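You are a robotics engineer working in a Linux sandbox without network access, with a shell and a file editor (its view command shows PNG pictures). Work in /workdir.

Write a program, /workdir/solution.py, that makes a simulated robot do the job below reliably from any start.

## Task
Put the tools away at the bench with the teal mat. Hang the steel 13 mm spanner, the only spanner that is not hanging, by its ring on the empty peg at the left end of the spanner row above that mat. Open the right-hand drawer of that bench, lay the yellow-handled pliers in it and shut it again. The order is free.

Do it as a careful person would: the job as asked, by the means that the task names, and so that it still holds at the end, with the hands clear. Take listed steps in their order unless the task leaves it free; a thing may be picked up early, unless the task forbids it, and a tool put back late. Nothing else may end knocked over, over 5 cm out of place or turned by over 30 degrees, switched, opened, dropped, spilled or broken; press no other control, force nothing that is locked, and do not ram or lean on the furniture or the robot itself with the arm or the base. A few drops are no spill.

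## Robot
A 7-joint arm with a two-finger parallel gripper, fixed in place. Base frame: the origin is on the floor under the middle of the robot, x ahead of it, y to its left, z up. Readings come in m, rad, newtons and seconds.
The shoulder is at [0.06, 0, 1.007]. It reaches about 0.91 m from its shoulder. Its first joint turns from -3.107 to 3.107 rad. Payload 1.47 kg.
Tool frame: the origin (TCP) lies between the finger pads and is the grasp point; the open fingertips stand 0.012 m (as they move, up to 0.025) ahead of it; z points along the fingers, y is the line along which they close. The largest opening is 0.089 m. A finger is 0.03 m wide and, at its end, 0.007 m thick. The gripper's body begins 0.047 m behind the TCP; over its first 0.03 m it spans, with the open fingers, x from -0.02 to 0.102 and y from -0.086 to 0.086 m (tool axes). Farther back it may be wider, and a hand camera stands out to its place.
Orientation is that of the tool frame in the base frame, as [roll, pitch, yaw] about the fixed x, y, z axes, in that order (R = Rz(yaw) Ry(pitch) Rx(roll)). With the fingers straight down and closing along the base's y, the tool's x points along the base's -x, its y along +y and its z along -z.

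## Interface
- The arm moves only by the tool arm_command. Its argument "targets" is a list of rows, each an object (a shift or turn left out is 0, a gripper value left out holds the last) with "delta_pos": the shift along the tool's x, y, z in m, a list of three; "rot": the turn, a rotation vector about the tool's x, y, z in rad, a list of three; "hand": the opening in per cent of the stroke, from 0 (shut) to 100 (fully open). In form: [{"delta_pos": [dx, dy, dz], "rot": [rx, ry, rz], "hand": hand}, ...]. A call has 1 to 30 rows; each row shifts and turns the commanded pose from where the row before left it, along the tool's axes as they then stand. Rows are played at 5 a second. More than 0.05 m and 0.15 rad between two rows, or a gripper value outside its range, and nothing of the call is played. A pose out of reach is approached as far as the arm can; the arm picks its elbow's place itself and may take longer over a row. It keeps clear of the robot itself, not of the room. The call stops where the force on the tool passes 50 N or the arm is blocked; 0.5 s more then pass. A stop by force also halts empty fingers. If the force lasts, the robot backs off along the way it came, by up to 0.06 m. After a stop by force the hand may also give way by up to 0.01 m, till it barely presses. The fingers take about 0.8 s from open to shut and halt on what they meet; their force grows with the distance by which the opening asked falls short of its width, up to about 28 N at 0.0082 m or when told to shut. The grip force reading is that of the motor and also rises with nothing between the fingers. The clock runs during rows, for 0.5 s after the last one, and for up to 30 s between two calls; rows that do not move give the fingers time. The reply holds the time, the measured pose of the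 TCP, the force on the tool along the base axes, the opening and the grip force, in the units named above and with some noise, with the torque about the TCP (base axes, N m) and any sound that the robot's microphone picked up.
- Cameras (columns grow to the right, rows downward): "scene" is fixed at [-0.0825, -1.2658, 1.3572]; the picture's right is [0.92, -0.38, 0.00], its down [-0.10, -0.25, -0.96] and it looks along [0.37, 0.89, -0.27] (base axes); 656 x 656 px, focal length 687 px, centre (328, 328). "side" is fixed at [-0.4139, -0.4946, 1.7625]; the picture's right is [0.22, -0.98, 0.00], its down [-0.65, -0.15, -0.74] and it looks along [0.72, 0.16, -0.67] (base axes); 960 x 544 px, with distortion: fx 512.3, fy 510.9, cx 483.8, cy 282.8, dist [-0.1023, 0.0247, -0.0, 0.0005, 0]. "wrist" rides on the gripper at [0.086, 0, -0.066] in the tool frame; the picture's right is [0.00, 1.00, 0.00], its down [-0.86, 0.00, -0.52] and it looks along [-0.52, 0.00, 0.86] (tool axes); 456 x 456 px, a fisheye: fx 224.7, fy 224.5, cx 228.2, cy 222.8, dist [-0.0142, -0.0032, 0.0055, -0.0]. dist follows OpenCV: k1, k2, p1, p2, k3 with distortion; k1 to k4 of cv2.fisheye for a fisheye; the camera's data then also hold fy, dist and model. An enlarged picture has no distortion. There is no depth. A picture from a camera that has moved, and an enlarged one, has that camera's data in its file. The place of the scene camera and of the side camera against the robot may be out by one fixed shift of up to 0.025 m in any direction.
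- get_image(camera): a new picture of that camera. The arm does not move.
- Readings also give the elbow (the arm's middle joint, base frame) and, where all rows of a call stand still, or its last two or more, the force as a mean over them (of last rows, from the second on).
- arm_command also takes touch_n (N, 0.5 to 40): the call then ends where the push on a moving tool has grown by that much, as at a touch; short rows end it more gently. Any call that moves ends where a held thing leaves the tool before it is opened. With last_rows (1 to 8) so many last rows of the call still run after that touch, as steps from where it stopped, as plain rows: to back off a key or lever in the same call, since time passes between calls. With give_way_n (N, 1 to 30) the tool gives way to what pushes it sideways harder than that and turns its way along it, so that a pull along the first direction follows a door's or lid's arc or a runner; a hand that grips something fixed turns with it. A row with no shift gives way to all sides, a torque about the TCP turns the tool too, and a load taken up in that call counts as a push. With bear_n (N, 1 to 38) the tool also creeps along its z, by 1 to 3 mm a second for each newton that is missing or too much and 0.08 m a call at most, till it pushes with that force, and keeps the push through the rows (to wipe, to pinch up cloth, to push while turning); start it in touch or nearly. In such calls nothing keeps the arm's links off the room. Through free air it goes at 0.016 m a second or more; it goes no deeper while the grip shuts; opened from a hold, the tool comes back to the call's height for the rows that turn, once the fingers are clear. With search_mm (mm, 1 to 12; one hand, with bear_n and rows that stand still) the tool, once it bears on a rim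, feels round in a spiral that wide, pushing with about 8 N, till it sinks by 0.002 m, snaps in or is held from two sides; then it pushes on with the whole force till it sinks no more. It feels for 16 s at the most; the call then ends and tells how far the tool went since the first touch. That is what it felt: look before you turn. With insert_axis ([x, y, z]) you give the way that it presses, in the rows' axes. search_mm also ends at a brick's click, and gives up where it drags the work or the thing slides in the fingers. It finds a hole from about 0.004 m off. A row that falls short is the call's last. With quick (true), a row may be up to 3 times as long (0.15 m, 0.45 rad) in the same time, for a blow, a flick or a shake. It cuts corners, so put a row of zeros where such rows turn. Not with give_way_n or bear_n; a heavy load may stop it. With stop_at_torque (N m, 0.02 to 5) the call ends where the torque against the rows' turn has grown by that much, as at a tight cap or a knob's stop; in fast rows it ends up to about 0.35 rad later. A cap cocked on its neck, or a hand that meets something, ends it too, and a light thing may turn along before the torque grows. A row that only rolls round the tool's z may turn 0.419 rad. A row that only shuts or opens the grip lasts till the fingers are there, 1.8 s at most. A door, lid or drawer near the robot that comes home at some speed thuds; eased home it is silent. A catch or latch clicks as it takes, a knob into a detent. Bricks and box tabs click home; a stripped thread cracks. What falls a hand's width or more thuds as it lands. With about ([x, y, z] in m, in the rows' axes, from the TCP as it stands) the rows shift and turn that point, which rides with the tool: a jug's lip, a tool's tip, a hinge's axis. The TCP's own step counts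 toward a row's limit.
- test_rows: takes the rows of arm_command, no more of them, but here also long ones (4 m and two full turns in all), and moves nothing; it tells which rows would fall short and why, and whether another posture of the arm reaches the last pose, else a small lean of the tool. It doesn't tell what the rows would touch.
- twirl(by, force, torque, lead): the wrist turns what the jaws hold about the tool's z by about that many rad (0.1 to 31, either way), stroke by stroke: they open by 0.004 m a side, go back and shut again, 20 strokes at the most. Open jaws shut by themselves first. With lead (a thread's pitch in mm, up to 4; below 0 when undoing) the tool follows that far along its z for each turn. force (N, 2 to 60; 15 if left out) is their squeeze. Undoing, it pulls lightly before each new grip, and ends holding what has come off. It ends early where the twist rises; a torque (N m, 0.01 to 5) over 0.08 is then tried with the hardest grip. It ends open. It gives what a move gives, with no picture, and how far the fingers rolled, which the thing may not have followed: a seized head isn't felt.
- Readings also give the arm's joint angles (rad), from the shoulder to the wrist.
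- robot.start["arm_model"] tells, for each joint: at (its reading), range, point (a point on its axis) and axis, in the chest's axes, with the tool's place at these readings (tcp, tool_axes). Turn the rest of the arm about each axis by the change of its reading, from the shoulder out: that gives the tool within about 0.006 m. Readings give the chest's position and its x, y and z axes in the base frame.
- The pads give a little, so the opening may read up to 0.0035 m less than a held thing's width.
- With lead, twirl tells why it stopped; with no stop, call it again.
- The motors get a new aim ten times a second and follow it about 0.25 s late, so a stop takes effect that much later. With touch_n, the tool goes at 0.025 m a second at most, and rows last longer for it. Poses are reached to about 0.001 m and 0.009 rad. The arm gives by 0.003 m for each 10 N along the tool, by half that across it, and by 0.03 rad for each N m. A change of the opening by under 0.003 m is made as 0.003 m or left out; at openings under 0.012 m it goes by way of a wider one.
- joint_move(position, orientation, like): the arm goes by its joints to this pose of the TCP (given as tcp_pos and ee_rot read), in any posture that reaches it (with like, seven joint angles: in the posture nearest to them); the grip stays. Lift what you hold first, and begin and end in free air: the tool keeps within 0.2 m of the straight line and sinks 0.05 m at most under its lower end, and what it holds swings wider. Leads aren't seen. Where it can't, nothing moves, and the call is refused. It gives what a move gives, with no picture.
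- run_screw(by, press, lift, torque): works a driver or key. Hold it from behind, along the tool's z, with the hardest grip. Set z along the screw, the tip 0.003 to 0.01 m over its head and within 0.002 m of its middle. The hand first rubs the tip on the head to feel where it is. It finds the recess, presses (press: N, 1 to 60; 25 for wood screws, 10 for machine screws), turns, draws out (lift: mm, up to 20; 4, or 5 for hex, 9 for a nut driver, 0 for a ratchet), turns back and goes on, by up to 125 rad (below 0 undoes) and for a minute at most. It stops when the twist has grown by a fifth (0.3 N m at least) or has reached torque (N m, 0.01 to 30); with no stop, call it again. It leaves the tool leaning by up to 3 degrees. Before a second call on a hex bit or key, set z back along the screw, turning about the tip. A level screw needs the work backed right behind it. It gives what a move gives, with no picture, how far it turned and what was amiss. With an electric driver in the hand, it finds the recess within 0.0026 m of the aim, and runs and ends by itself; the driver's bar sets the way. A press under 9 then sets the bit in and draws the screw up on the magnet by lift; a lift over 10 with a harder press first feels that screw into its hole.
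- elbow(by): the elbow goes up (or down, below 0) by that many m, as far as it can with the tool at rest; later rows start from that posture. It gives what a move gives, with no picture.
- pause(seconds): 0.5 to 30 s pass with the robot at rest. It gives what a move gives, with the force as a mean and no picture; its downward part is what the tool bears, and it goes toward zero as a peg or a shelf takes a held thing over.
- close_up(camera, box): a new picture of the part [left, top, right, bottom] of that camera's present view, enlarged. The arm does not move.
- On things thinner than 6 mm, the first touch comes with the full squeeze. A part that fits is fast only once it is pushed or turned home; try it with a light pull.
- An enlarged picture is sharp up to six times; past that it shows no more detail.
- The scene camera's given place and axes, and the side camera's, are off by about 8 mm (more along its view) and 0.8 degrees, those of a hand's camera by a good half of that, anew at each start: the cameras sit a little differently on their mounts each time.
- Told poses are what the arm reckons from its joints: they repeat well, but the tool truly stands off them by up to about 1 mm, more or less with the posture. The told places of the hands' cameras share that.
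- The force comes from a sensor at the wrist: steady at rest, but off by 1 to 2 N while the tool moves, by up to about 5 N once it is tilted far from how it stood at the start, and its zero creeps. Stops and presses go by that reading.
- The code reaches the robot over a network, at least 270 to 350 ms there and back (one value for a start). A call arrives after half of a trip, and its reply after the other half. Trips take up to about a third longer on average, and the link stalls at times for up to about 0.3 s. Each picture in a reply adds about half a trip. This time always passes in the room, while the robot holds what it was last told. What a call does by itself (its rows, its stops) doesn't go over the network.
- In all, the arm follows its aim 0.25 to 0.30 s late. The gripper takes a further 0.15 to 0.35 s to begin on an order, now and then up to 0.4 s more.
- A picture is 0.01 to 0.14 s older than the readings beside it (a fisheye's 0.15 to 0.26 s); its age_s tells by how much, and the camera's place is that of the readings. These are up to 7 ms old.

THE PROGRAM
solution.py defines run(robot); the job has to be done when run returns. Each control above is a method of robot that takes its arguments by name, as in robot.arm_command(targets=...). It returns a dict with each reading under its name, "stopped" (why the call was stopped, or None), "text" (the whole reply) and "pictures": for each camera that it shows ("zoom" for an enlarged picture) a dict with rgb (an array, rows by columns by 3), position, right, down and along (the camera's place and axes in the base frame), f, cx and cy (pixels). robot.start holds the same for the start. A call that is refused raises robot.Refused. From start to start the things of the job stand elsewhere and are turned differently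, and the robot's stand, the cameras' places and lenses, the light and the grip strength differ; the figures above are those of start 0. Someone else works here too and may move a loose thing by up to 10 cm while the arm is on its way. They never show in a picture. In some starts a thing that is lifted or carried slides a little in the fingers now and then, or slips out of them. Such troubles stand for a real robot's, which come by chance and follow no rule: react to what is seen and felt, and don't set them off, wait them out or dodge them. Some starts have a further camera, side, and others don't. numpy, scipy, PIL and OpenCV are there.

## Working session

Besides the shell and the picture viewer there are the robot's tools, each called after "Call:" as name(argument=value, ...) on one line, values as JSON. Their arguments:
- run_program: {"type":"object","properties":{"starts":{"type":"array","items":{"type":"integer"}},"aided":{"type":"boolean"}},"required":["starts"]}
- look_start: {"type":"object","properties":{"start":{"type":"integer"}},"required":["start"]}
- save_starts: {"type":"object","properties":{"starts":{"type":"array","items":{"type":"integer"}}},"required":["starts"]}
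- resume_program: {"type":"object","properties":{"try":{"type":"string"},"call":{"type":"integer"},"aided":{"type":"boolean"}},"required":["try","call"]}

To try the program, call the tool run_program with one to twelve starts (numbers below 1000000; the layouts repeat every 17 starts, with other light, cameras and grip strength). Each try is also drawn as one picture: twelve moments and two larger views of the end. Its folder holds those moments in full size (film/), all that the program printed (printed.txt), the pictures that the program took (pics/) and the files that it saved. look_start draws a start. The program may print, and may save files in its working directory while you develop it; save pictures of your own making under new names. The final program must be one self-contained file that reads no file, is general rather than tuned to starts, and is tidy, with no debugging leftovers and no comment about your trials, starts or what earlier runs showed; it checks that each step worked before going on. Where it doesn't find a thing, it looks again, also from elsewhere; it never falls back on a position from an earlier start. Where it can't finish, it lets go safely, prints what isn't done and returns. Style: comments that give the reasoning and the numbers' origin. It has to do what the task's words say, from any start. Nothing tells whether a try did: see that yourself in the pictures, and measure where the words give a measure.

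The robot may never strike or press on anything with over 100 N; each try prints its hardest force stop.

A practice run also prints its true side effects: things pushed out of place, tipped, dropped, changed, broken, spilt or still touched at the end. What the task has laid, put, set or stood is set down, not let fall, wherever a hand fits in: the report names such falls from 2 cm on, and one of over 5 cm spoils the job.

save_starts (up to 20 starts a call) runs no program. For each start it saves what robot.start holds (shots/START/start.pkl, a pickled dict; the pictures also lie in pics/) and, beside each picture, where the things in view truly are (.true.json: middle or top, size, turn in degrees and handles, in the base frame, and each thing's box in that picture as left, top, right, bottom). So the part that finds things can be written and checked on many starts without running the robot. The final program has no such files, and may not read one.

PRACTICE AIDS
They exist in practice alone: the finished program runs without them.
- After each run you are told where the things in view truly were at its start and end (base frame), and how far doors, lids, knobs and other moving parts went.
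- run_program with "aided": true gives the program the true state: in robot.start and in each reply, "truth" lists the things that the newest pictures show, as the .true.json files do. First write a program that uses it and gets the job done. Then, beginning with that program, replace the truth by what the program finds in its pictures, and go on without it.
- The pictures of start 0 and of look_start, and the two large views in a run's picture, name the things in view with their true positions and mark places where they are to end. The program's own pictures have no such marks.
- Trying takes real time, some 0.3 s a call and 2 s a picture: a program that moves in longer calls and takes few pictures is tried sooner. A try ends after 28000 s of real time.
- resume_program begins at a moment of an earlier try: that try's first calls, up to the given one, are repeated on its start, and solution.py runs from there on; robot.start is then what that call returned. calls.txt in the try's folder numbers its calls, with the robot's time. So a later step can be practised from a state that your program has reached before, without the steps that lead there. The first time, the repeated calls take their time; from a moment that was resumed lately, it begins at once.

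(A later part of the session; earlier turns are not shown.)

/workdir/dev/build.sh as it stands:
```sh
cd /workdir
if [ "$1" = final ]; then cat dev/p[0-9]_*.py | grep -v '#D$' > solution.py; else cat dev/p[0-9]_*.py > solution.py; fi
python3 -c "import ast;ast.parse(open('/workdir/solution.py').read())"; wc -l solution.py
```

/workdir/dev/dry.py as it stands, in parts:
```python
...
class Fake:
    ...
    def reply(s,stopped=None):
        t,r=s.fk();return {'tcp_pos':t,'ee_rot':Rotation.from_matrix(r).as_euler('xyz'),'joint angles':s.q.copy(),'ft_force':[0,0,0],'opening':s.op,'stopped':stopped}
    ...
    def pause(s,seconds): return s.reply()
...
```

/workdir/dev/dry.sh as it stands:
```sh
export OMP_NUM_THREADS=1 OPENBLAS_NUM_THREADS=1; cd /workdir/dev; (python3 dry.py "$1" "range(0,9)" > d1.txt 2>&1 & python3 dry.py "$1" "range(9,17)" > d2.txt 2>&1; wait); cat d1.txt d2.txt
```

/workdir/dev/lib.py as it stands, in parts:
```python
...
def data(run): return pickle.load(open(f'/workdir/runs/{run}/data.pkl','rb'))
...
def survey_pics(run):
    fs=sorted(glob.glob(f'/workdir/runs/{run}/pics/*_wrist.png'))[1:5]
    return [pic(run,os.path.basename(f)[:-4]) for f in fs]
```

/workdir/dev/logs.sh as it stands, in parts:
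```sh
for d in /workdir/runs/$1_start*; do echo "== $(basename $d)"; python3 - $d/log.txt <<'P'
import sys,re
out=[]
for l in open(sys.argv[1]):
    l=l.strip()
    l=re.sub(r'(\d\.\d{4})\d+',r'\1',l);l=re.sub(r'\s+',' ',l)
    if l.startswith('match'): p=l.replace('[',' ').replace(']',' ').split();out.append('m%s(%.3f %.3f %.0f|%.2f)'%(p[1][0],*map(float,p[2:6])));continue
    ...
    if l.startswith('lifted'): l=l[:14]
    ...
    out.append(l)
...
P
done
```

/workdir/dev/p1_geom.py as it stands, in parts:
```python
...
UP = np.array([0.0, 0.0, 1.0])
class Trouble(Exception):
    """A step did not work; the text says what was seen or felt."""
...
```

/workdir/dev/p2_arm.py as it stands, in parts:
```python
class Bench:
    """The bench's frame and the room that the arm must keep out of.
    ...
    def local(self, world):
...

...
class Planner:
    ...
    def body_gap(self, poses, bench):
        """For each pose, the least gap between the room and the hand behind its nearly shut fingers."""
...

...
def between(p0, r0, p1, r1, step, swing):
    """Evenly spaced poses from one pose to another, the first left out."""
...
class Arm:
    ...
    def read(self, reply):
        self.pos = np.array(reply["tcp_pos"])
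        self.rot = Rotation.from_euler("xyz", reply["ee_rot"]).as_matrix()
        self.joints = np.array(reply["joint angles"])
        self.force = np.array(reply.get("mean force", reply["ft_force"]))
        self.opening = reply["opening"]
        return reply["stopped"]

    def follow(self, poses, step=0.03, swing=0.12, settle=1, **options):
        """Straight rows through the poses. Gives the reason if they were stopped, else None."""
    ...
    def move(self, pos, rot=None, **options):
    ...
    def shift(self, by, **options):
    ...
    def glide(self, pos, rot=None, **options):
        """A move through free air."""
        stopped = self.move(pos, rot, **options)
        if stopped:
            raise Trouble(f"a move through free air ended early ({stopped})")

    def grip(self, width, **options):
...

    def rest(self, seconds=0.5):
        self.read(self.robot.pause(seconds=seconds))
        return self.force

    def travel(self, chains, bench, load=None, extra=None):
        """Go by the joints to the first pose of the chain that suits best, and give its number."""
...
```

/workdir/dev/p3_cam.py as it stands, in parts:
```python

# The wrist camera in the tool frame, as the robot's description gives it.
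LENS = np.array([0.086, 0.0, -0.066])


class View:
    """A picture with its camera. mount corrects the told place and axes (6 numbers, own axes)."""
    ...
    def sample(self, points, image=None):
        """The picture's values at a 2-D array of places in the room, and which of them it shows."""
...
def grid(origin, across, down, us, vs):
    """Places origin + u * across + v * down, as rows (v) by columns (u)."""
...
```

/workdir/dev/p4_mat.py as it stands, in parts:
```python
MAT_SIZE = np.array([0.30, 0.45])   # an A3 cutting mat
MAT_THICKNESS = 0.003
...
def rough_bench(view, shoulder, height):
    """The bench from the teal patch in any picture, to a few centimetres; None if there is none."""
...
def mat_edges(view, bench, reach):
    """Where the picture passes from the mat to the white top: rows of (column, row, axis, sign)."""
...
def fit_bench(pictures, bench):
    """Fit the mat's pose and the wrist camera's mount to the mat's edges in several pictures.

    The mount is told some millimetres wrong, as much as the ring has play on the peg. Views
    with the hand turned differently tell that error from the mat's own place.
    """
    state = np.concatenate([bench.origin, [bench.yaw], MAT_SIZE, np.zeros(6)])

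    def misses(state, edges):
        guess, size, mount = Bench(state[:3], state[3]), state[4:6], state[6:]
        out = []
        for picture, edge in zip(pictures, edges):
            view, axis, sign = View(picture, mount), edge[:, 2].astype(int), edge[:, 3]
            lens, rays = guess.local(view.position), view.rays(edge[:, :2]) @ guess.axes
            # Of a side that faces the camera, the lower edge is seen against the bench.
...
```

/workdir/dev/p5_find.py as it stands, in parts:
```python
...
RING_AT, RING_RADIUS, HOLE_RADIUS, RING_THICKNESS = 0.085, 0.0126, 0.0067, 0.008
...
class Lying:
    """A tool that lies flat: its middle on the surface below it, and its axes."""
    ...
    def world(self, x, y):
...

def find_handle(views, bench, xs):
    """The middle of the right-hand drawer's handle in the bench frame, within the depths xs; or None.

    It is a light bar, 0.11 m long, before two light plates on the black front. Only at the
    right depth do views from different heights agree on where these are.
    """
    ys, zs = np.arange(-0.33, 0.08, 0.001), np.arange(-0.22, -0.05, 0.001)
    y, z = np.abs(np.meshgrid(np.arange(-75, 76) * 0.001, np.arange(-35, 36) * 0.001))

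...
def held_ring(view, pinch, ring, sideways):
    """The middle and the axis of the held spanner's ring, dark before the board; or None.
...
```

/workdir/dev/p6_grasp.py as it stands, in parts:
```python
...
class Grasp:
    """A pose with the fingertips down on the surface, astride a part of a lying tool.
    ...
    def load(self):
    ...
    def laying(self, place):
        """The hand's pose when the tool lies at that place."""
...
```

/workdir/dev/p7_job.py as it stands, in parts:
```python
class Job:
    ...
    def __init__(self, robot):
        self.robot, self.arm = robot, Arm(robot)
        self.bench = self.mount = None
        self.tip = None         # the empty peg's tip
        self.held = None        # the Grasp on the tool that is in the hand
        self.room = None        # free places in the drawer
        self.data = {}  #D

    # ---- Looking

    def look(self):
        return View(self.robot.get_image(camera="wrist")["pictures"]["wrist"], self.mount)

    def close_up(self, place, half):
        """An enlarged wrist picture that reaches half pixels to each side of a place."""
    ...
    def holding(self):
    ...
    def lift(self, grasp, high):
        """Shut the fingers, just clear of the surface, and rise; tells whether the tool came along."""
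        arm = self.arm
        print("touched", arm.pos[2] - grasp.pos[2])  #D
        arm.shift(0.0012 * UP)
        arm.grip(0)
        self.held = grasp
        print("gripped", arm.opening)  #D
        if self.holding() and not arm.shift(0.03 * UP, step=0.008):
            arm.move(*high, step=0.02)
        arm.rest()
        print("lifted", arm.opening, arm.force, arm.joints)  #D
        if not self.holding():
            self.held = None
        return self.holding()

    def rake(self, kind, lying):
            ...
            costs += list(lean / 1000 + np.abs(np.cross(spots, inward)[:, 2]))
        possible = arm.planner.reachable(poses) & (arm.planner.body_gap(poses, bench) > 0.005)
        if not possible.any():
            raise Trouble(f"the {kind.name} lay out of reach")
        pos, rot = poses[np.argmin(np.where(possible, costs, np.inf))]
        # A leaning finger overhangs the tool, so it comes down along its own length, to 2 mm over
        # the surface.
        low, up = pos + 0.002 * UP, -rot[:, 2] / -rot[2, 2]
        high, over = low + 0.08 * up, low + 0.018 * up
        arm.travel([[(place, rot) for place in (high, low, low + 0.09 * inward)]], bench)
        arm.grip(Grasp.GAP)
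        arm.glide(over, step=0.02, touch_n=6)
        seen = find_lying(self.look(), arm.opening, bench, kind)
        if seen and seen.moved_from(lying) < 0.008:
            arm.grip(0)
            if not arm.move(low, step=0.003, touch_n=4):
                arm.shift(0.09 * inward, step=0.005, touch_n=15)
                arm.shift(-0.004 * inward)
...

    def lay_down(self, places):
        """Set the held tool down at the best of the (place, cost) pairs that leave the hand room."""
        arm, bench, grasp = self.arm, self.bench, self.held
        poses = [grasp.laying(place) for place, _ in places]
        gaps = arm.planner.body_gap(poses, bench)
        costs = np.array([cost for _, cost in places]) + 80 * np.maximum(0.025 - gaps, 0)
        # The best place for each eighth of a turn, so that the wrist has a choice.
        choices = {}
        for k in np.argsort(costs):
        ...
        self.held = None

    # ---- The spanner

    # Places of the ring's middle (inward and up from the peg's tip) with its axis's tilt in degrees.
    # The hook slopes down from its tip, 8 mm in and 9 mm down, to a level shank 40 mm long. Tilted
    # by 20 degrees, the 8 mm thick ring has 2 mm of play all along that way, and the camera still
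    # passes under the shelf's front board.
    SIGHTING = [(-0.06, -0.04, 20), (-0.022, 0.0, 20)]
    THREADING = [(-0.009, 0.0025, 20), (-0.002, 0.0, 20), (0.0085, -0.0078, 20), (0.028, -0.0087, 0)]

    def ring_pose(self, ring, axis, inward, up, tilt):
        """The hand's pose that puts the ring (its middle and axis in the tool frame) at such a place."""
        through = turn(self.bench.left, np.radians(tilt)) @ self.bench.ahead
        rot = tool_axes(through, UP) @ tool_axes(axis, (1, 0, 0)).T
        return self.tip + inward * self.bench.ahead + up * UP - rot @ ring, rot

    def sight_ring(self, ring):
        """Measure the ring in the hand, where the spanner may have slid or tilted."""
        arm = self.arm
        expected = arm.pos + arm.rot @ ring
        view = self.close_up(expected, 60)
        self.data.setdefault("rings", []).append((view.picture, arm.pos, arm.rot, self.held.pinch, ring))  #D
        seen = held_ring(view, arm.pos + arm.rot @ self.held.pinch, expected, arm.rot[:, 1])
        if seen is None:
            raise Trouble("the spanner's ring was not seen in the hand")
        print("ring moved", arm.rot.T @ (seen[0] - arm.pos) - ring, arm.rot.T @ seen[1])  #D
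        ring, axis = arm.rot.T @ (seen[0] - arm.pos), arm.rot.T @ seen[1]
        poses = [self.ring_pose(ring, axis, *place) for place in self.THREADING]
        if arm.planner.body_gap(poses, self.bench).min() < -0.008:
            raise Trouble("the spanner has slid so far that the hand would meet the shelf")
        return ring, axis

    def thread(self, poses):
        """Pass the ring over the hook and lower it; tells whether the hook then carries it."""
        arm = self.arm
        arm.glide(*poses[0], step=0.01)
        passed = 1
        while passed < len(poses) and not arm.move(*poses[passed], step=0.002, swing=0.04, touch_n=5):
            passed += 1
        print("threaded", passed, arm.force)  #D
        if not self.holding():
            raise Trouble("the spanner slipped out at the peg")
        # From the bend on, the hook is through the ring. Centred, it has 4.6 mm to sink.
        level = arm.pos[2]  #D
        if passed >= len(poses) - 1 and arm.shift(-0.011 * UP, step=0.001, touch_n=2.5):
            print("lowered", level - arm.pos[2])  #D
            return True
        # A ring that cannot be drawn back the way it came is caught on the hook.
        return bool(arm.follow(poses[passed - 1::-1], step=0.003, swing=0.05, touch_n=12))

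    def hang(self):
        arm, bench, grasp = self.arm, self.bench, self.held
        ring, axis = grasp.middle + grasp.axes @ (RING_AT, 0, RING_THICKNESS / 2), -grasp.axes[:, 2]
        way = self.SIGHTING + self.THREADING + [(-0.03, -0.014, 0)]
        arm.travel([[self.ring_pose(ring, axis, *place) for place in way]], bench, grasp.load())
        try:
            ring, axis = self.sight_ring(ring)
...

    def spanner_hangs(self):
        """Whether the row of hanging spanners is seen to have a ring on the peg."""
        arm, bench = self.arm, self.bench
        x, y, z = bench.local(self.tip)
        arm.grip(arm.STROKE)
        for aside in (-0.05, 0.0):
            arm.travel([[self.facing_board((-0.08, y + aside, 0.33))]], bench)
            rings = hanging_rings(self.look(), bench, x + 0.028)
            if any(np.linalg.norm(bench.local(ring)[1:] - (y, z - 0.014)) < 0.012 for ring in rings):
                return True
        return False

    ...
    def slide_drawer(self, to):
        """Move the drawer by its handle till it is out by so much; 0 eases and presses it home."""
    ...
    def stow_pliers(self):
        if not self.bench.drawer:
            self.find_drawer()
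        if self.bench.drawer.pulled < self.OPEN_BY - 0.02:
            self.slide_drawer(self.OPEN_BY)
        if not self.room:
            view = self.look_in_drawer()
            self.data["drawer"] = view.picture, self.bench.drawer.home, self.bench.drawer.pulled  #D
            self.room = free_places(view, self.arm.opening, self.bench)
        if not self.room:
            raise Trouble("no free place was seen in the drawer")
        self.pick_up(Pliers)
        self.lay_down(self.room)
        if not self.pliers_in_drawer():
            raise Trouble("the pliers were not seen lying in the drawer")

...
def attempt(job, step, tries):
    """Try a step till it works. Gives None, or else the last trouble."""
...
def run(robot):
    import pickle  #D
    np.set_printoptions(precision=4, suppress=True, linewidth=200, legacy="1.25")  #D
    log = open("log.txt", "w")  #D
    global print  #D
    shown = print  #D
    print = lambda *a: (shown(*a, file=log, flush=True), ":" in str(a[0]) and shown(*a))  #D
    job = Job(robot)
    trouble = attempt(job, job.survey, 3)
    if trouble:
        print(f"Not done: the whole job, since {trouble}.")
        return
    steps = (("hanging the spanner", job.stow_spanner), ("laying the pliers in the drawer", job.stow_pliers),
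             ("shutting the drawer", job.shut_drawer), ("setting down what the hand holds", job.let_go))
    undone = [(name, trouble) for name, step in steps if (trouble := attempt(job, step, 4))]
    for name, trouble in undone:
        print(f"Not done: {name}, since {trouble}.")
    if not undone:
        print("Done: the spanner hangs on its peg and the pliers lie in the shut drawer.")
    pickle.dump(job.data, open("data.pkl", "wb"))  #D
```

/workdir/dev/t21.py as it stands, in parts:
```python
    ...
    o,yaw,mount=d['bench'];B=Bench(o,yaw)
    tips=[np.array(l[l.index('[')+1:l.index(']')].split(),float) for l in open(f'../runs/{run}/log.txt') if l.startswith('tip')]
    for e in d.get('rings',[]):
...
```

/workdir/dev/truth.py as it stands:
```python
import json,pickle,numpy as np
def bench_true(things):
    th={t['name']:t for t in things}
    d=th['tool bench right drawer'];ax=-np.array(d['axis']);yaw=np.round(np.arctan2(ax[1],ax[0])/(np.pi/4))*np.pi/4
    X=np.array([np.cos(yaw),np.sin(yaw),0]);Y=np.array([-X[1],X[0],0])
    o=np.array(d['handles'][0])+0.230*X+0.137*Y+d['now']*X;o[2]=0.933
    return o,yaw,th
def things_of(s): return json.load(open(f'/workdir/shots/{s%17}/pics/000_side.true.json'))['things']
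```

View /workdir/viz/m.png

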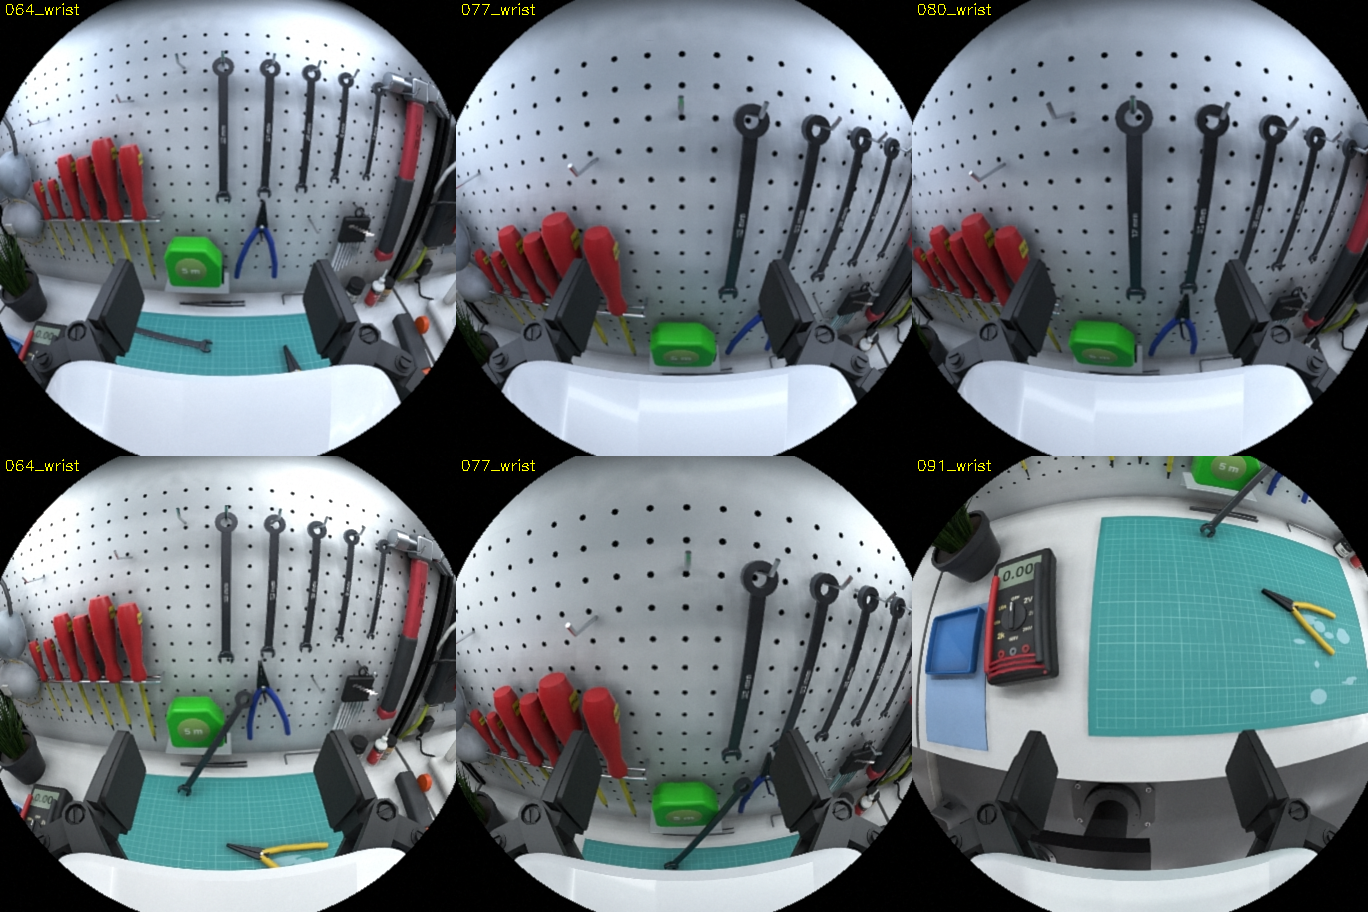

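```bash
cd /workdir; for s in 22 25 26; do echo == $s; sh dev/logs.sh 007 | grep -A1 "start$s" | tail -1 | cut -c1-1100; done; echo; sh dev/logs.sh 008 | grep -A1 start26 | tail -1 | cut -c900-2400; cat dev/dry.py
```

```text
== 22
tip [0.1627 0.0557 0.3835]; spanner grasp ((-0.015, 0, 0), -5, 0); seen (array([-0.0351, 0.0426, 0. ]), 132.4299, 0.8045, 0.0015); touched 0.0006; gripped 0.012 [-0.12 -0.01 -0.16]; lifted 0.012 [; r(0.8192, 0.9500) 0.35; moved [-0.0004 0.0002 0.0023]; r(0.8020, 1.0000) 0.37; moved [-0. 0.0002 -0.0003]; f0 [-0.46 0.03 -1.2 ]; thread None [-0.72 0.35 -1.57] [ 0.0003 0.0001 -0.0004]; thread None [-0.83 -0.12 -1.26] [-0.0007 0.0003 -0.0001]; thread None [-0.68 0.1 -1.09] [-0.0012 0.0002 -0.0001]; lowered stopped in row 10: the force on the tool changed by as much as was asked; the commanded pose now lies on the row's line, as far along as the tool got 0.0049 [ 0.15 0.21 -0.17]; rings [[ 0.1907 0.055 0.368 ]; [ 0.1907 0.008 0.37 ]; [ 0.1907 -0.045 0.37 ]; [ 0.1907 -0.095 0.37 ]; [ 0.1907 -0.143 0.371 ]; [ 0.1907 -0.196 0.37 ]]; h0.7592,-0.233,-0.136,-0.12; handle None 0.0108 [0.03 0.85 1.08]; pulled None 0.0108 [ 4.5 2.3 -0.7]; [(array([-0.3225, -0.095 , -0.144 ]), 0.0, 0.0029), (array([-0.3205, -0.073 , -0.144 ]), 20.0000, 0.0052), (array([-0.3205, -0.111 , -0.144 ]), -20.0000, 0.0016),
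== 25
tip [0.1609 0.0576 0.3848]; spanner grasp ((-0.015, 0, 0), 0, 0); seen (array([-0.0352, 0.0973, 0. ]), 0.2315, 0.7901, 0.0013); touched 0.0013; gripped 0.0 [ 0.03 0.31 -0.11]; spanner grasp ((-0.015, 0, 0), 5, 0); seen (array([0.0366, 0.0677, 0. ]), 1.4614, 0.7979, 0.0018); touched 0.0014; gripped 0.012 [ 0. -0.11 0.06]; lifted 0.012 [; r(0.8152, 1.0000) 0.41; moved [-0.0003 0.0001 0.0002]; r(0.7802, 1.0000) 0.37; moved [-0.0002 -0.0001 0.0006]; f0 [ 0.08 -0.18 -0.71]; thread None [-0.44 -0.12 -1.14] [ 0.0002 0.0004 -0.0004]; thread None [ 0.13 -0.35 -0.9 ] [-0. -0.0005 -0.0002]; thread None [ 0. -0.2 -0.93] [-0.0006 -0.0001 -0.0003]; lowered stopped in row 10: the force on the tool changed by as much as was asked; the commanded pose now lies on the row's line, as far along as the tool got 0.0055 [ 0.01 -0.23 0.21]; rings [[ 0.1889 0.057 0.37 ]; [ 0.1889 0.01 0.371 ]; [ 0.1889 -0.043 0.371 ]; [ 0.1889 -0.094 0.371 ]; [ 0.1889 -0.141 0.372 ]; [ 0.1889 -0.194 0.371 ]]; h0.7426,-0.232,-0.137,-0.12; handle None 0.0108 [1.17 1.44 2.16]; pulled None 0.0108 [2.1 1.4 2.8]; [(array([-0.3179, 
== 26
tip [0.1606 0.057 0.3836]; spanner grasp ((-0.015, 0, 0), 0, 0); seen (array([-0.1061, 0.1326, 0. ]), 94.0960, 0.8086, 0.0031); touched 0.0003; gripped 0.0 [-0.23 -0.11 0.05]; spanner grasp ((-0.015, 0, 0), 0, 0); seen (array([-0.0609, 0.0864, 0. ]), 95.8169, 0.8281, 0.0022); touched 0.0004; gripped 0.0122 [0.02 0.3 0.01]; lifted 0.0122 

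]; slid [3.6 5.1 3.3]; mp(0.001 -0.055 69|0.79); pliers grasp (-0.024, 0.021, -17) (16, -4); mp(0.001 -0.055 70|0.79); mp(0.001 -0.054 70|0.52); touched -0.0012; gripped 0.0099; lifted 0.0099 ; stow pliers: a move by the joints ended early (the held thing left the tool; the commanded pose is now the measured one); mp(-0.055 -0.049 69|0.79); pliers grasp (-0.024, 0.021, -17) (0, 0); mp(-0.054 -0.049 69|0.79); mp(-0.054 -0.048 69|0.58); touched -0.0005; gripped 0.0102; lifted 0.0 [-0; mp(-0.103 -0.024 57|0.80); pliers grasp (-0.024, -0.021, 17) (0, 0); mp(-0.103 -0.024 57|0.79); mp(-0.103 -0.024 57|0.58); touched -0.0005; gripped 0.0099; lifted 0.0099 ; laid [-0.3433 -0.116 -0.12 ] -0.0009 [-0.3 -0.6 0.4] 0.0099; mp(-0.321 -0.093 1|0.70); handle 0.0109 [1.23 3.51 2.04]; slid [1.7 1.7 1.9]; home 12 0.0003 [2.5 1.7 0.6]; h0.8135,-0.2327,-0.136,-0.121; Not done: hanging the spanner, since no spanner could be seen.
# kinematic dry run with perfect vision: planner feasibility and clearances
import warnings;warnings.simplefilter('ignore')
import lib,sys,builtins
from lib import *
G=lib.__dict__
dd=data('007_start22');o_,yaw_,m_=dd['bench'];B0=Bench(o_,yaw_);p_,h_,pl_=dd['drawer'];B0.drawer=Drawer(h_);B0.drawer.pulled=pl_
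ROOM=[(B0.local(p.middle),p.yaw-B0.yaw,c) for p,c in free_places(View(p_,m_),0.089,B0)]
class Refused(Exception): pass
class Fake:
    Refused=Refused
    def __init__(s,start):
        s.start=start;s.kin=Kinematics(start);s.q=np.array(start['joint angles']);s.op=0.089;s.pos,s.rot=s.fk();s.worst=[];s.travel=0;s.job=None;s.hi=0
    def fk(s):
        t,r=s.kin.forward(s.q[None])[:2];return t[0],r[0]
    def reply(s,stopped=None):
        t,r=s.fk();return {'tcp_pos':t,'ee_rot':Rotation.from_matrix(r).as_euler('xyz'),'joint angles':s.q.copy(),'ft_force':[0,0,0],'opening':s.op,'stopped':stopped}
    def note(s,kind):
        j=s.job
        if j.bench is None: return
        pl=j.arm.planner;fr=sys._getframe(2);names=[]
        while fr: 
            if fr.f_code.co_name in Job.__dict__: names.append(fr.f_code.co_name)
            fr=fr.f_back
        g=min(pl.clearance(s.q[None],j.bench,hand=False)[0],1 if (kind,names[0])==('row','slide_drawer') else pl.body_gap([s.fk()],j.bench)[0])
        s.worst.append((g,np.minimum(s.q-s.kin.low,s.kin.high-s.q).min(),kind,names[0]))
        if j.held and j.held.kind is Pliers: s.hi=max(s.hi,s.fk()[0][2]-0.933)
    def arm_command(s,targets,**o):
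        assert len(targets)<=30
        for row in targets:
            d=np.array(row.get('delta_pos',[0,0,0]));w=np.array(row.get('rot',[0,0,0.]));assert np.linalg.norm(d)<=0.05 and np.linalg.norm(w)<=0.15
            s.pos=s.pos+s.rot@d;s.rot=s.rot@Rotation.from_rotvec(w).as_matrix();s.q=s.kin.solve(s.q[None],s.pos,s.rot,3)[0][0];s.note('row')
            if 'hand' in row: s.op=max(row['hand']*0.00089,0.011)
        if o.get('touch_n')==2.5: return s.reply('touch')
        return s.reply()
    def joint_move(s,position,orientation,like):
        R=Rotation.from_euler('xyz',orientation).as_matrix();q=s.kin.solve(np.array(like)[None],np.array(position),R,5)[0][0];q0=s.q
        s.travel+=np.abs(q-q0).max()
        for k in range(1,9): s.q=q0+(q-q0)*k/8;s.note('jm')
        s.pos,s.rot=np.array(position),R;return s.reply()
    def pause(s,seconds): return s.reply()
def one(s,seed,verbose=False):
    rnd=np.random.default_rng(seed*100+s)
    st=pickle.load(open(f'/workdir/shots/{s}/start.pkl','rb'))
    try: things=things_of(s)
    except Exception as e: things=json.load(open(f'/workdir/shots/{s}/pics/000_scene.true.json'))['things']
    o,yaw,th=bench_true(things);B=Bench(o,yaw);r=Fake(st);job=r.job=Job(r);L={};ev=[]
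    for K in(Spanner,Pliers):
        c=np.array(th[K.name]['centre']);c[2]=0.933;y=np.radians(th[K.name]['yaw'])
        if seed: c=c+heading(rnd.uniform(0,7))*rnd.uniform(0.04,0.1);y=y+rnd.uniform(-.3,.3) if seed%2 else rnd.uniform(0,7)
        L[K]=Lying(c,y)
    G['rough_bench']=lambda *a:B;G['fit_bench']=lambda *a:(B,np.zeros(6))
    class V: picture=None
    job.look=lambda:V;job.close_up=lambda *a:V
    G['next_peg']=G['peg_tip']=lambda *a:B.world([0.161,0.056,0.384])
    G['hanging_rings']=lambda *a:[B.world([0.19,0.056,0.37])] if job.hung else []
    job.hung=False
    G['find_lying']=lambda v,op,b,K,in_drawer=False:L[K]
    def hr(view,pinch,ring,side): job.hung=True;return ring,unit(np.cross(ring-pinch,side))
    G['held_ring']=hr
    G['find_handle']=lambda v,b,xs:np.array([-0.231,-0.137,-0.121])-((b.drawer.pulled if b.drawer else 0),0,0)
    G['free_places']=lambda *a:[(Lying(B.world(p),y+B.yaw),c) for p,y,c in ROOM]
    def td(pos,push,step): job.arm.move(pos,step=0.01);return 0.0
    job.touch_down=td
    rk=job.rake
    def rake(K,l):
        ev.append('rake %s %.2f'%(K.name,np.linalg.norm((l.middle-r.kin.shoulder)[:2])));rk(K,l);L[K]=Lying(l.middle+0.06*unit((r.kin.shoulder-l.middle)*(1,1,0)),l.yaw)
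    job.rake=rake
    def pr(*a):
        if verbose: builtins.print(*a)
        if len(a)>1 and str(a[1])=='grasp': ev.append(str(a[3]))
        if ':' in str(a[0]): ev.append(a[0])
    G['print']=pr;t=time.time()
    for step in(job.survey,job.stow_spanner,job.stow_pliers,job.shut_drawer): attempt(job,step,2)
    w=min(r.worst);m=min(r.worst,key=lambda x:x[1])
    builtins.print('%2d/%d gap %.3f %s %s lim %.2f %s travel %.0f hi %.2f t %.0f'%(s,seed,w[0],w[2],w[3],m[1],m[3],r.travel,r.hi,time.time()-t),*ev,flush=True)
    return job
if __name__=='__main__':
    print(len(ROOM))
    for seed in eval(sys.argv[1]):
        for s in eval(sys.argv[2]): one(s,seed,len(sys.argv)>3)
```

```bash
cd /workdir/dev; python3 - <<'E'
import re
def sub(f,a,b):
    s=open(f).read();assert s.count(a)==1,(f,a,s.count(a));open(f,'w').write(s.replace(a,b))
s=open('p4_mat.py').read()
s=s[:s.index("    state = np.concatenate([bench.origin, [bench.yaw], MAT_SIZE")]+'''    state = np.concatenate([bench.origin, [bench.yaw], np.zeros(6)])

    def misses(state, edges):
        guess, mount = Bench(state[:3], state[3]), state[4:]
        out = []
        for picture, edge in zip(pictures, edges):
            view, axis, sign = View(picture, mount), edge[:, 2].astype(int), edge[:, 3]
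            lens, rays = guess.local(view.position), view.rays(edge[:, :2]) @ guess.axes
            # Of a side that faces the camera, the lower edge is seen against the bench.
            level = np.where(lens[axis] * sign > MAT_SIZE[axis] / 2, -MAT_THICKNESS, 0.0)
            points = lens + rays * ((level - lens[2]) / rays[:, 2])[:, None]
            # Each miss counts in units of its usual size; for an edge that is 0.4 pixels.
            out.append((points[np.arange(len(edge)), axis] * sign - MAT_SIZE[axis] / 2) / 0.0006)
        return np.concatenate(out + [mount / MOUNT_ERROR])

    for reach in (0.03, 0.012, 0.009):
        edges = [mat_edges(View(picture, state[4:]), Bench(state[:3], state[3]), reach) for picture in pictures]
        # Each of the four sides must show in two pictures, or the mat could slide in the fit.
        sides = [np.bincount((2 * edge[:, 2] + (edge[:, 3] > 0)).astype(int), minlength=4) for edge in edges]
        if (np.array(sides) >= 10).sum(axis=0).min() < 2:
            return None
        fit = least_squares(misses, state, args=(edges,), loss="soft_l1", x_scale=0.01)
        state = fit.x
    print("  fit", fit.cost, len(fit.fun), state)  #D
    if np.median(np.abs(fit.fun)) > 1.5 or np.abs(state[4:] / MOUNT_ERROR).max() > 5:
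        return None
    return Bench(state[:3], state[3]), state[4:]
'''
open('p4_mat.py','w').write(s)
sub('p3_cam.py','''# The wrist camera in the tool frame, as the robot's description gives it.
LENS = np.array([0.086, 0.0, -0.066])
''','''# The wrist camera in the tool frame, and the usual error of its told place and axes, as the
# robot's description gives them.
LENS = np.array([0.086, 0.0, -0.066])
MOUNT_ERROR = np.array([0.004, 0.004, 0.008, 0.008, 0.008, 0.008])
''')
sub('p5_find.py','''def find_handle(views''','''def tip_through_ring(view, bench, tip):
    """The hook's tip, put right across the view from a close-up through the held ring.

    From this side the end face hardly shows. But right under it the chrome mirrors the green of
    the mat and the tape measure, in a strip 1.7 mm wide that begins 1.7 mm below the tip.
    """
    cell = 0.0001
    span = np.arange(-0.009, 0.009, cell)
    places = grid(tip, -bench.left, -UP, span, span)
    colours = view.sample(places - 0.0017 * UP)[0].astype(np.float32)
    green = (colours[..., 1] - colours[..., 0]) / (colours[..., 1] + 20)
    u, v = np.meshgrid(*[np.arange(-17, 18) * cell] * 2)
    strip = (np.abs(u) < 0.00085) & (v > 0)
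    scores = cv2.filter2D(green, -1, (strip / strip.sum() - ~strip / (~strip).sum()).astype(np.float32))
    print("  glint", scores.max(), bench.local(places[np.unravel_index(scores.argmax(), scores.shape)]) - bench.local(tip))  #D
    return places[np.unravel_index(scores.argmax(), scores.shape)] if scores.max() > 0.08 else tip


def find_handle(views''')
E
cat > t22.py <<'E'
from lib import *
for run in sys.argv[1:]:
    try: d=data(run)
    except Exception: continue
    o,yaw,mount=d['bench'];B=Bench(o,yaw)
    tips=[np.array(l[l.index('[')+1:l.index(']')].split(),float) for l in open(f'../runs/{run}/log.txt') if l.startswith('tip')]
    for e in d.get('rings',[]):
        p,pos,rot,ring=e[0],e[-4],e[-3],e[-1]
        v=View(p,mount);tip=B.world(tips[0])
        rel=B.local(pos+rot@ring)-tips[0]
        if rel[0]<-0.04: continue
        print(run,end='');tip_through_ring(v,B,tip)
        print('     away',end='');tip_through_ring(v,B,tip+0.014*B.left)
    P=survey_pics(run);print(fit_bench(P,rough_bench(View(P[0]),np.array([0.06,0,1]),0.93)) is not None)
E
python3 t22.py $(ls ../runs | tail -12)
```

```text
007_start18  glint 0.09381297 [-0.      0.0001  0.0004]
     away  glint 0.024308901 [ 0.     -0.0087  0.0036]
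  fit 90.26911146374937 401 [ 0.4113  0.5619  0.9334  1.5678  0.003   0.0041 -0.0092 -0.0036 -0.0058  0.0129]
True
007_start19  glint 0.252547 [0.     0.0007 0.0007]
     away  glint 0.02295904 [ 0.      0.0013 -0.0078]
  fit 175.68325739288514 393 [0.3609 0.6128 0.9324 1.5692 0.004  0.0024 0.0151 0.0007 0.007  0.0066]
True
007_start20  glint 0.19960633 [ 0.     -0.0002  0.0004]
     away  glint 0.020855267 [-0.      0.0039 -0.0038]
  fit 75.680228951907 379 [ 0.1115  0.6607  0.9331  1.5699  0.0014  0.0009 -0.0008  0.0006 -0.0072  0.003 ]
True
007_start22  glint 0.22953212 [ 0.      0.0002 -0.0002]
     away  glint 0.018120306 [-0.     -0.0076  0.0052]
  fit 74.64071264153287 402 [ 0.3596  0.6627  0.9322  1.5727  0.0035  0.0055  0.0015  0.0116  0.001  -0.0011]
True
007_start25  glint 0.17239602 [ 0.     -0.0002  0.0002]
     away  glint 0.009541444 [-0.     -0.008   0.0012]
  fit 105.1179213499699 399 [ 0.7224  0.2122  0.932   0.7833 -0.0051  0.0017 -0.0091  0.0002 -0.0013  0.0135]
True
  fit 151.66760563572745 398 [ 0.311   0.6611  0.9323  1.5705 -0.0023 -0.0001  0.0096  0.0112  0.0114 -0.0018]
True
008_start21  glint 0.23461653 [0.     0.0002 0.0001]
     away  glint 0.033781596 [-0.     -0.0089  0.0079]
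  fit 71.73315302173091 402 [ 0.5637 -0.3593  0.9324  6.2855  0.0035  0.0028  0.004  -0.0019  0.01   -0.0055]
True
  fit 68.29012419411347 402 [ 0.3596  0.6624  0.9327  1.5729  0.0039  0.0055  0.0008  0.0108 -0.0002 -0.0013]
True
008_start25  glint 0.107009344 [ 0.      0.     -0.0001]
     away  glint 0.017682796 [-0.     -0.0089  0.0007]
  fit 121.1225887398711 399 [ 0.7227  0.2123  0.9318  0.7861 -0.004   0.0003 -0.0092 -0.0026 -0.0027  0.0112]
True
  fit 109.37783394645011 396 [ 0.3108  0.6614  0.9332  1.5687 -0.0025 -0.0003  0.0096  0.0115  0.0104  0.0008]
True
008_start27  glint 0.21090512 [ 0.     -0.0002  0.0005]
     away  glint 0.012197003 [-0.     -0.0089  0.0037]
  fit 79.10606295291677 399 [ 0.4105  0.6114  0.9328  1.5749 -0.0004 -0.0043  0.0065 -0.0039 -0.0038 -0.0063]
True
008_start29  glint 0.24337305 [-0.      0.0016 -0.0024]
     away  glint 0.011387117 [ 0.     -0.0083  0.0064]
008_start29  glint 0.23911004 [-0.      0.0016 -0.0025]
     away  glint 0.014000894 [ 0.     -0.0089  0.0053]
  fit 246.90190045498477 379 [ 0.1102  0.6651  0.9303  1.5675 -0.0022  0.0035  0.0044  0.0063 -0.0046  0.0078]
True
```

```bash
cd /workdir/dev; cat > edit.py <<'E'
def sub(f,a,b):
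    s=open(f).read();assert s.count(a)==1,(f,a,s.count(a));open(f,'w').write(s.replace(a,b))
def cut(f,a,b,new):
    s=open(f).read();assert s.count(a)==1,(f,a,s.count(a));i=s.index(a);j=s.index(b,i) if b else len(s);open(f,'w').write(s[:i]+new+s[j:])
E
python3 - <<'E'
from edit import *
sub('p5_find.py','if scores.max() > 0.08 else tip','if scores.max() > 0.06 else tip')
sub('p2_arm.py','''    def rest(self, seconds=0.5):
        self.read(self.robot.pause(seconds=seconds))
        return self.force
''','''    def rest(self):
        """Let the arm settle in free air; later rows count from where it then is."""
        self.read(self.robot.pause(seconds=0.5))
        self.aim = (self.pos, self.rot)
''')
sub('p2_arm.py','''        self.force = np.array(reply.get("mean force", reply["ft_force"]))
''','''        self.force = np.array(reply.get("mean force", reply["ft_force"]))  #D
''')
f='p7_job.py'
sub(f,'''    def look(self):
        return View(''','''    def look(self):
        # A picture is older than the place told with it, so the arm has to stand still first.
        self.arm.rest()
        return View(''')
cut(f,'''        high, over = low + 0.08 * up, low + 0.018 * up
''','''    def lay_down''','''        arm.grip(0)
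        arm.travel([[(place, rot) for place in (low + 0.08 * up, low, low + 0.09 * inward)]], bench)
        if not arm.move(low, step=0.004, touch_n=4):
            arm.shift(0.09 * inward, step=0.005, touch_n=15)
            arm.shift(-0.004 * inward)
        print("raked", bench.local(lying.middle), bench.local(pos), np.degrees(np.arccos(-rot[2, 2])), bench.local(arm.pos))  #D
        arm.shift(0.05 * up, step=0.01)

''')
sub(f,'SIGHTING = [(-0.06, -0.04, 20), (-0.022, 0.0, 20)]','SIGHTING = [(-0.06, -0.04, 20), (-0.022, 0.001, 15)]')
cut(f,'''    def sight_ring''','''    def spanner_hangs''','''    def sight_ring(self, ring):
        """Measure the ring in the hand, where the spanner may have slid or tilted; also gives the view."""
        arm = self.arm
        view = self.close_up(arm.pos + arm.rot @ ring, 60)
        self.data.setdefault("rings", []).append((view.picture, arm.pos, arm.rot, self.held.pinch, ring))  #D
        seen = held_ring(view, arm.pos + arm.rot @ self.held.pinch, arm.pos + arm.rot @ ring, arm.rot[:, 1])
        if seen is None:
            raise Trouble("the spanner's ring was not seen in the hand")
        print("ring moved", arm.rot.T @ (seen[0] - arm.pos) - ring, arm.rot.T @ seen[1])  #D
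        ring, axis = arm.rot.T @ (seen[0] - arm.pos), arm.rot.T @ seen[1]
        poses = [self.ring_pose(ring, axis, *place) for place in self.THREADING]
        if arm.planner.body_gap(poses, self.bench).min() < -0.008:
            raise Trouble("the spanner has slid so far that the hand would meet the shelf")
        return ring, axis, view

    def thread(self, poses):
        """Pass the ring over the hook and lower it; tells whether the hook then carries it."""
        arm = self.arm
        arm.glide(*poses[0], step=0.01)
        passed = 1
        while passed < len(poses) and not arm.move(*poses[passed], step=0.002, swing=0.04, touch_n=5):
            passed += 1
        print("threaded", passed, arm.force)  #D
        if not self.holding():
            raise Trouble("the spanner slipped out at the peg")
        # Centred on the hook, the ring has 4.6 mm to sink before it is borne.
        level = arm.pos[2]  #D
        if passed == len(poses) and arm.shift(-0.011 * UP, step=0.001, touch_n=2.5):
            print("lowered", level - arm.pos[2])  #D
            return True
        # A ring that cannot be drawn back the way it came is caught on the hook.
        return bool(arm.follow(poses[passed - 1::-1], step=0.003, swing=0.05, touch_n=12))

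    def carry_to_board(self, ring, axis):
        """Bring the spanner upright before the peg.

        It is kept low and level while it is turned, and raised over the open mat rather than
        among the things at the board, where a falling tool could do harm.
        """
        arm, bench, grasp = self.arm, self.bench, self.held
        level = grasp.laying(Lying(bench.world([-0.04, bench.local(self.tip)[1], 0.06]), bench.yaw))
        upright = self.ring_pose(ring, axis, -0.16, *self.SIGHTING[0][1:])
        onward = [self.ring_pose(ring, axis, *place) for place in self.SIGHTING + self.THREADING + [(-0.03, -0.014, 0)]]
        # Where the arm does not reach the level pose, it joins the way up later.
        rise = [level, *between(*level, *upright, 1.0, 0.35)]
        chains = [rise[k:] + onward for k in range(len(rise))]
        chain = chains[arm.travel(chains, bench, grasp.load(), [1.5 * k for k in range(len(rise))])]
        print("joined", len(rise) + len(onward) - len(chain))  #D
        stopped = arm.follow(chain[1:1 - len(onward)], step=0.02, swing=0.1)
        if stopped:
            print("lost at", bench.local(arm.pos))  #D
            raise Trouble(f"the way up to the peg ended early ({stopped})")

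    def hang(self):
        arm, bench, grasp = self.arm, self.bench, self.held
        ring, axis = grasp.middle + grasp.axes @ (RING_AT, 0, RING_THICKNESS / 2), -grasp.axes[:, 2]
        self.carry_to_board(ring, axis)
        try:
            ring, axis, _ = self.sight_ring(ring)
            for _ in range(3):
                arm.glide(*self.ring_pose(ring, axis, *self.SIGHTING[1]), step=0.02)
                # Ring and hook in one picture: what the arm and the camera are off by drops out.
                ring, axis, view = self.sight_ring(ring)
                self.tip = tip_through_ring(view, bench, self.tip)
                if self.thread([self.ring_pose(ring, axis, *place) for place in self.THREADING]):
                    arm.grip(Grasp.GAP + 0.004)
                    self.held = None
                    return
            raise Trouble("the ring did not go over the peg")
        finally:
            # Straight back, then down and out from under the shelf.
            back = arm.aim[0] - 0.05 * bench.ahead
            arm.follow([(back, arm.aim[1]), (back + bench.axes @ (-0.04, 0, -0.04), arm.aim[1])], step=0.012)

''')
cut(f,'''    steps = (("hanging''','''    pickle.dump''','''    # The pliers go first, which leaves the mat clear under the spanner's way. One tool may have
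    # been in the other's way, so what has failed is tried again after the rest.
    undone = {"laying the pliers in the drawer": job.stow_pliers, "hanging the spanner": job.stow_spanner}
    troubles = {}
    for _ in range(2):
        for name, step in undone.items():
            troubles[name] = attempt(job, step, 3)
            troubles["shutting the drawer"] = attempt(job, job.shut_drawer, 3)
        undone = {name: step for name, step in undone.items() if troubles[name]}
    troubles["setting down what the hand holds"] = attempt(job, job.let_go, 1)
    for name, trouble in troubles.items():
        if trouble:
            print(f"Not done: {name}, since {trouble}.")
    if not any(troubles.values()):
        print("Done: the spanner hangs on its peg and the pliers lie in the shut drawer.")
''')
sub('p2_arm.py','''            if stopped:
                raise Trouble(f"a move by the joints''','''            if stopped:
                print("lost at world", self.pos, self.rot[:, 2])  #D
                raise Trouble(f"a move by the joints''')
sub('dry.py',"for step in(job.survey,job.stow_spanner,job.stow_pliers,job.shut_drawer)","G['tip_through_ring']=lambda v,b,t:t\n    for step in(job.survey,job.stow_pliers,job.shut_drawer,job.stow_spanner)")
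sub('dry.py',"        if ':' in str(a[0])","        if a[0]=='joined': ev.append('j%d'%a[1])\n        if ':' in str(a[0])")
E
grep -n "rest()" p*.py; sh dry.sh "[0,2]"
```

```text
p7_job.py:18:        self.arm.rest()
p7_job.py:110:        self.arm.rest()
p7_job.py:177:        arm.rest()
p7_job.py:250:        self.arm.rest()
695
 0/0 gap 0.007 row thread lim 0.41 look_at travel 21 hi 0.11 t 8 (8, 0) (0, 0) j0
 1/0 gap 0.007 row thread lim 0.41 look_at travel 22 hi 0.12 t 8 (0, -4) (0, 0) j0
 2/0 gap 0.007 row thread lim 0.46 look_at travel 28 hi 0.12 t 8 (8, 0) (0, 0) j0
 3/0 gap 0.007 row thread lim 0.32 hang travel 34 hi 0.13 t 8 (0, 0) (0, 0) j0
 4/0 gap 0.007 row thread lim 0.10 look_at travel 25 hi 0.12 t 7 (0, 0) (0, 0) j0
 5/0 gap 0.003 row thread lim 0.41 look_at travel 26 hi 0.11 t 7 (23, 0) (-5, 0) j1
 6/0 gap 0.007 row thread lim 0.44 pick_up travel 29 hi 0.11 t 8 (8, 0) (0, 0) j0
 7/0 gap 0.007 row thread lim 0.45 look_at travel 25 hi 0.12 t 8 (8, 0) (0, 0) j0
 8/0 gap 0.007 row thread lim 0.20 look_at travel 25 hi 0.12 t 7 (30, 0) (0, 0) j0
 0/2 gap 0.007 row thread lim 0.41 look_at travel 18 hi 0.12 t 8 (0, 0) (0, 0) j0
 1/2 gap 0.007 row thread lim 0.41 look_at travel 27 hi 0.11 t 7 (0, 0) (0, 0) j0
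 2/2 gap 0.007 row thread lim 0.46 look_at travel 29 hi 0.12 t 8 (8, 0) (0, 0) j0
 3/2 gap 0.007 row thread lim 0.32 hang travel 35 hi 0.17 t 8 (8, 0) (0, 0) j0
 4/2 gap 0.007 row thread lim 0.10 look_at travel 24 hi 0.12 t 8 (0, 0) (0, 0) j0
 5/2 gap 0.007 row thread lim 0.41 look_at travel 34 hi 0.11 t 9 rake pliers 0.85 (23, 0) rake spanner 0.70 (0, 0) j0
 6/2 gap 0.007 row thread lim 0.50 look_at travel 25 hi 0.11 t 8 (16, 0) (0, 0) j0
 7/2 gap 0.007 row thread lim 0.45 look_at travel 28 hi 0.11 t 8 (0, 0) (0, 0) j0
 8/2 gap 0.010 row thread lim 0.20 look_at travel 20 hi 0.11 t 7 (0, 0) (5, -3) j0
695
 9/0 gap 0.007 row thread lim 0.45 look_at travel 31 hi 0.13 t 8 (16, -4) (0, 0) j0
10/0 gap 0.007 row thread lim 0.46 look_at travel 25 hi 0.11 t 8 (23, 0) (0, 0) j0
11/0 gap 0.007 row thread lim 0.48 look_at travel 30 hi 0.11 t 7 (16, 0) (0, 0) j0
12/0 gap 0.007 row thread lim 0.32 hang travel 38 hi 0.13 t 8 (0, 0) (0, 0) j0
13/0 gap 0.007 row thread lim 0.10 look_at travel 21 hi 0.12 t 8 (0, 0) (0, 0) j0
14/0 gap 0.007 row thread lim 0.55 look_at travel 20 hi 0.12 t 8 (8, 0) (0, 0) j0
15/0 gap 0.007 row thread lim 0.44 look_at travel 26 hi 0.12 t 8 (8, 0) (0, 0) j0
16/0 gap 0.007 row thread lim 0.46 pick_up travel 32 hi 0.11 t 8 (0, 0) (0, 0) j0
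 9/2 gap 0.007 row thread lim 0.23 pick_up travel 32 hi 0.11 t 7 (30, 0) (0, 0) j0
10/2 gap 0.007 row thread lim 0.45 pick_up travel 22 hi 0.11 t 8 (16, 0) (0, 0) j0
11/2 gap 0.007 row thread lim 0.48 look_at travel 23 hi 0.12 t 7 (8, 0) (0, 0) j0
12/2 gap 0.007 row thread lim 0.32 hang travel 34 hi 0.13 t 8 (0, 0) (0, 0) j0
13/2 gap 0.007 row thread lim 0.10 look_at travel 23 hi 0.11 t 8 (0, 0) (0, 0) j0
14/2 gap 0.007 row thread lim 0.55 look_at travel 18 hi 0.11 t 7 (23, 0) (0, 0) j0
15/2 gap 0.007 row thread lim 0.44 look_at travel 27 hi 0.11 t 8 (16, 0) (0, 0) j0
16/2 gap 0.007 row thread lim 0.55 look_at travel 27 hi 0.11 t 8 (0, 0) (0, 0) j0
```

```bash
cd /workdir/dev; python3 - <<'E'
from edit import *
sub('p7_job.py','''            self.slide_drawer(self.OPEN_BY)
''','''            self.room = None
            self.slide_drawer(self.OPEN_BY)
''')
E
sh build.sh
```

```text
1547 solution.py
```

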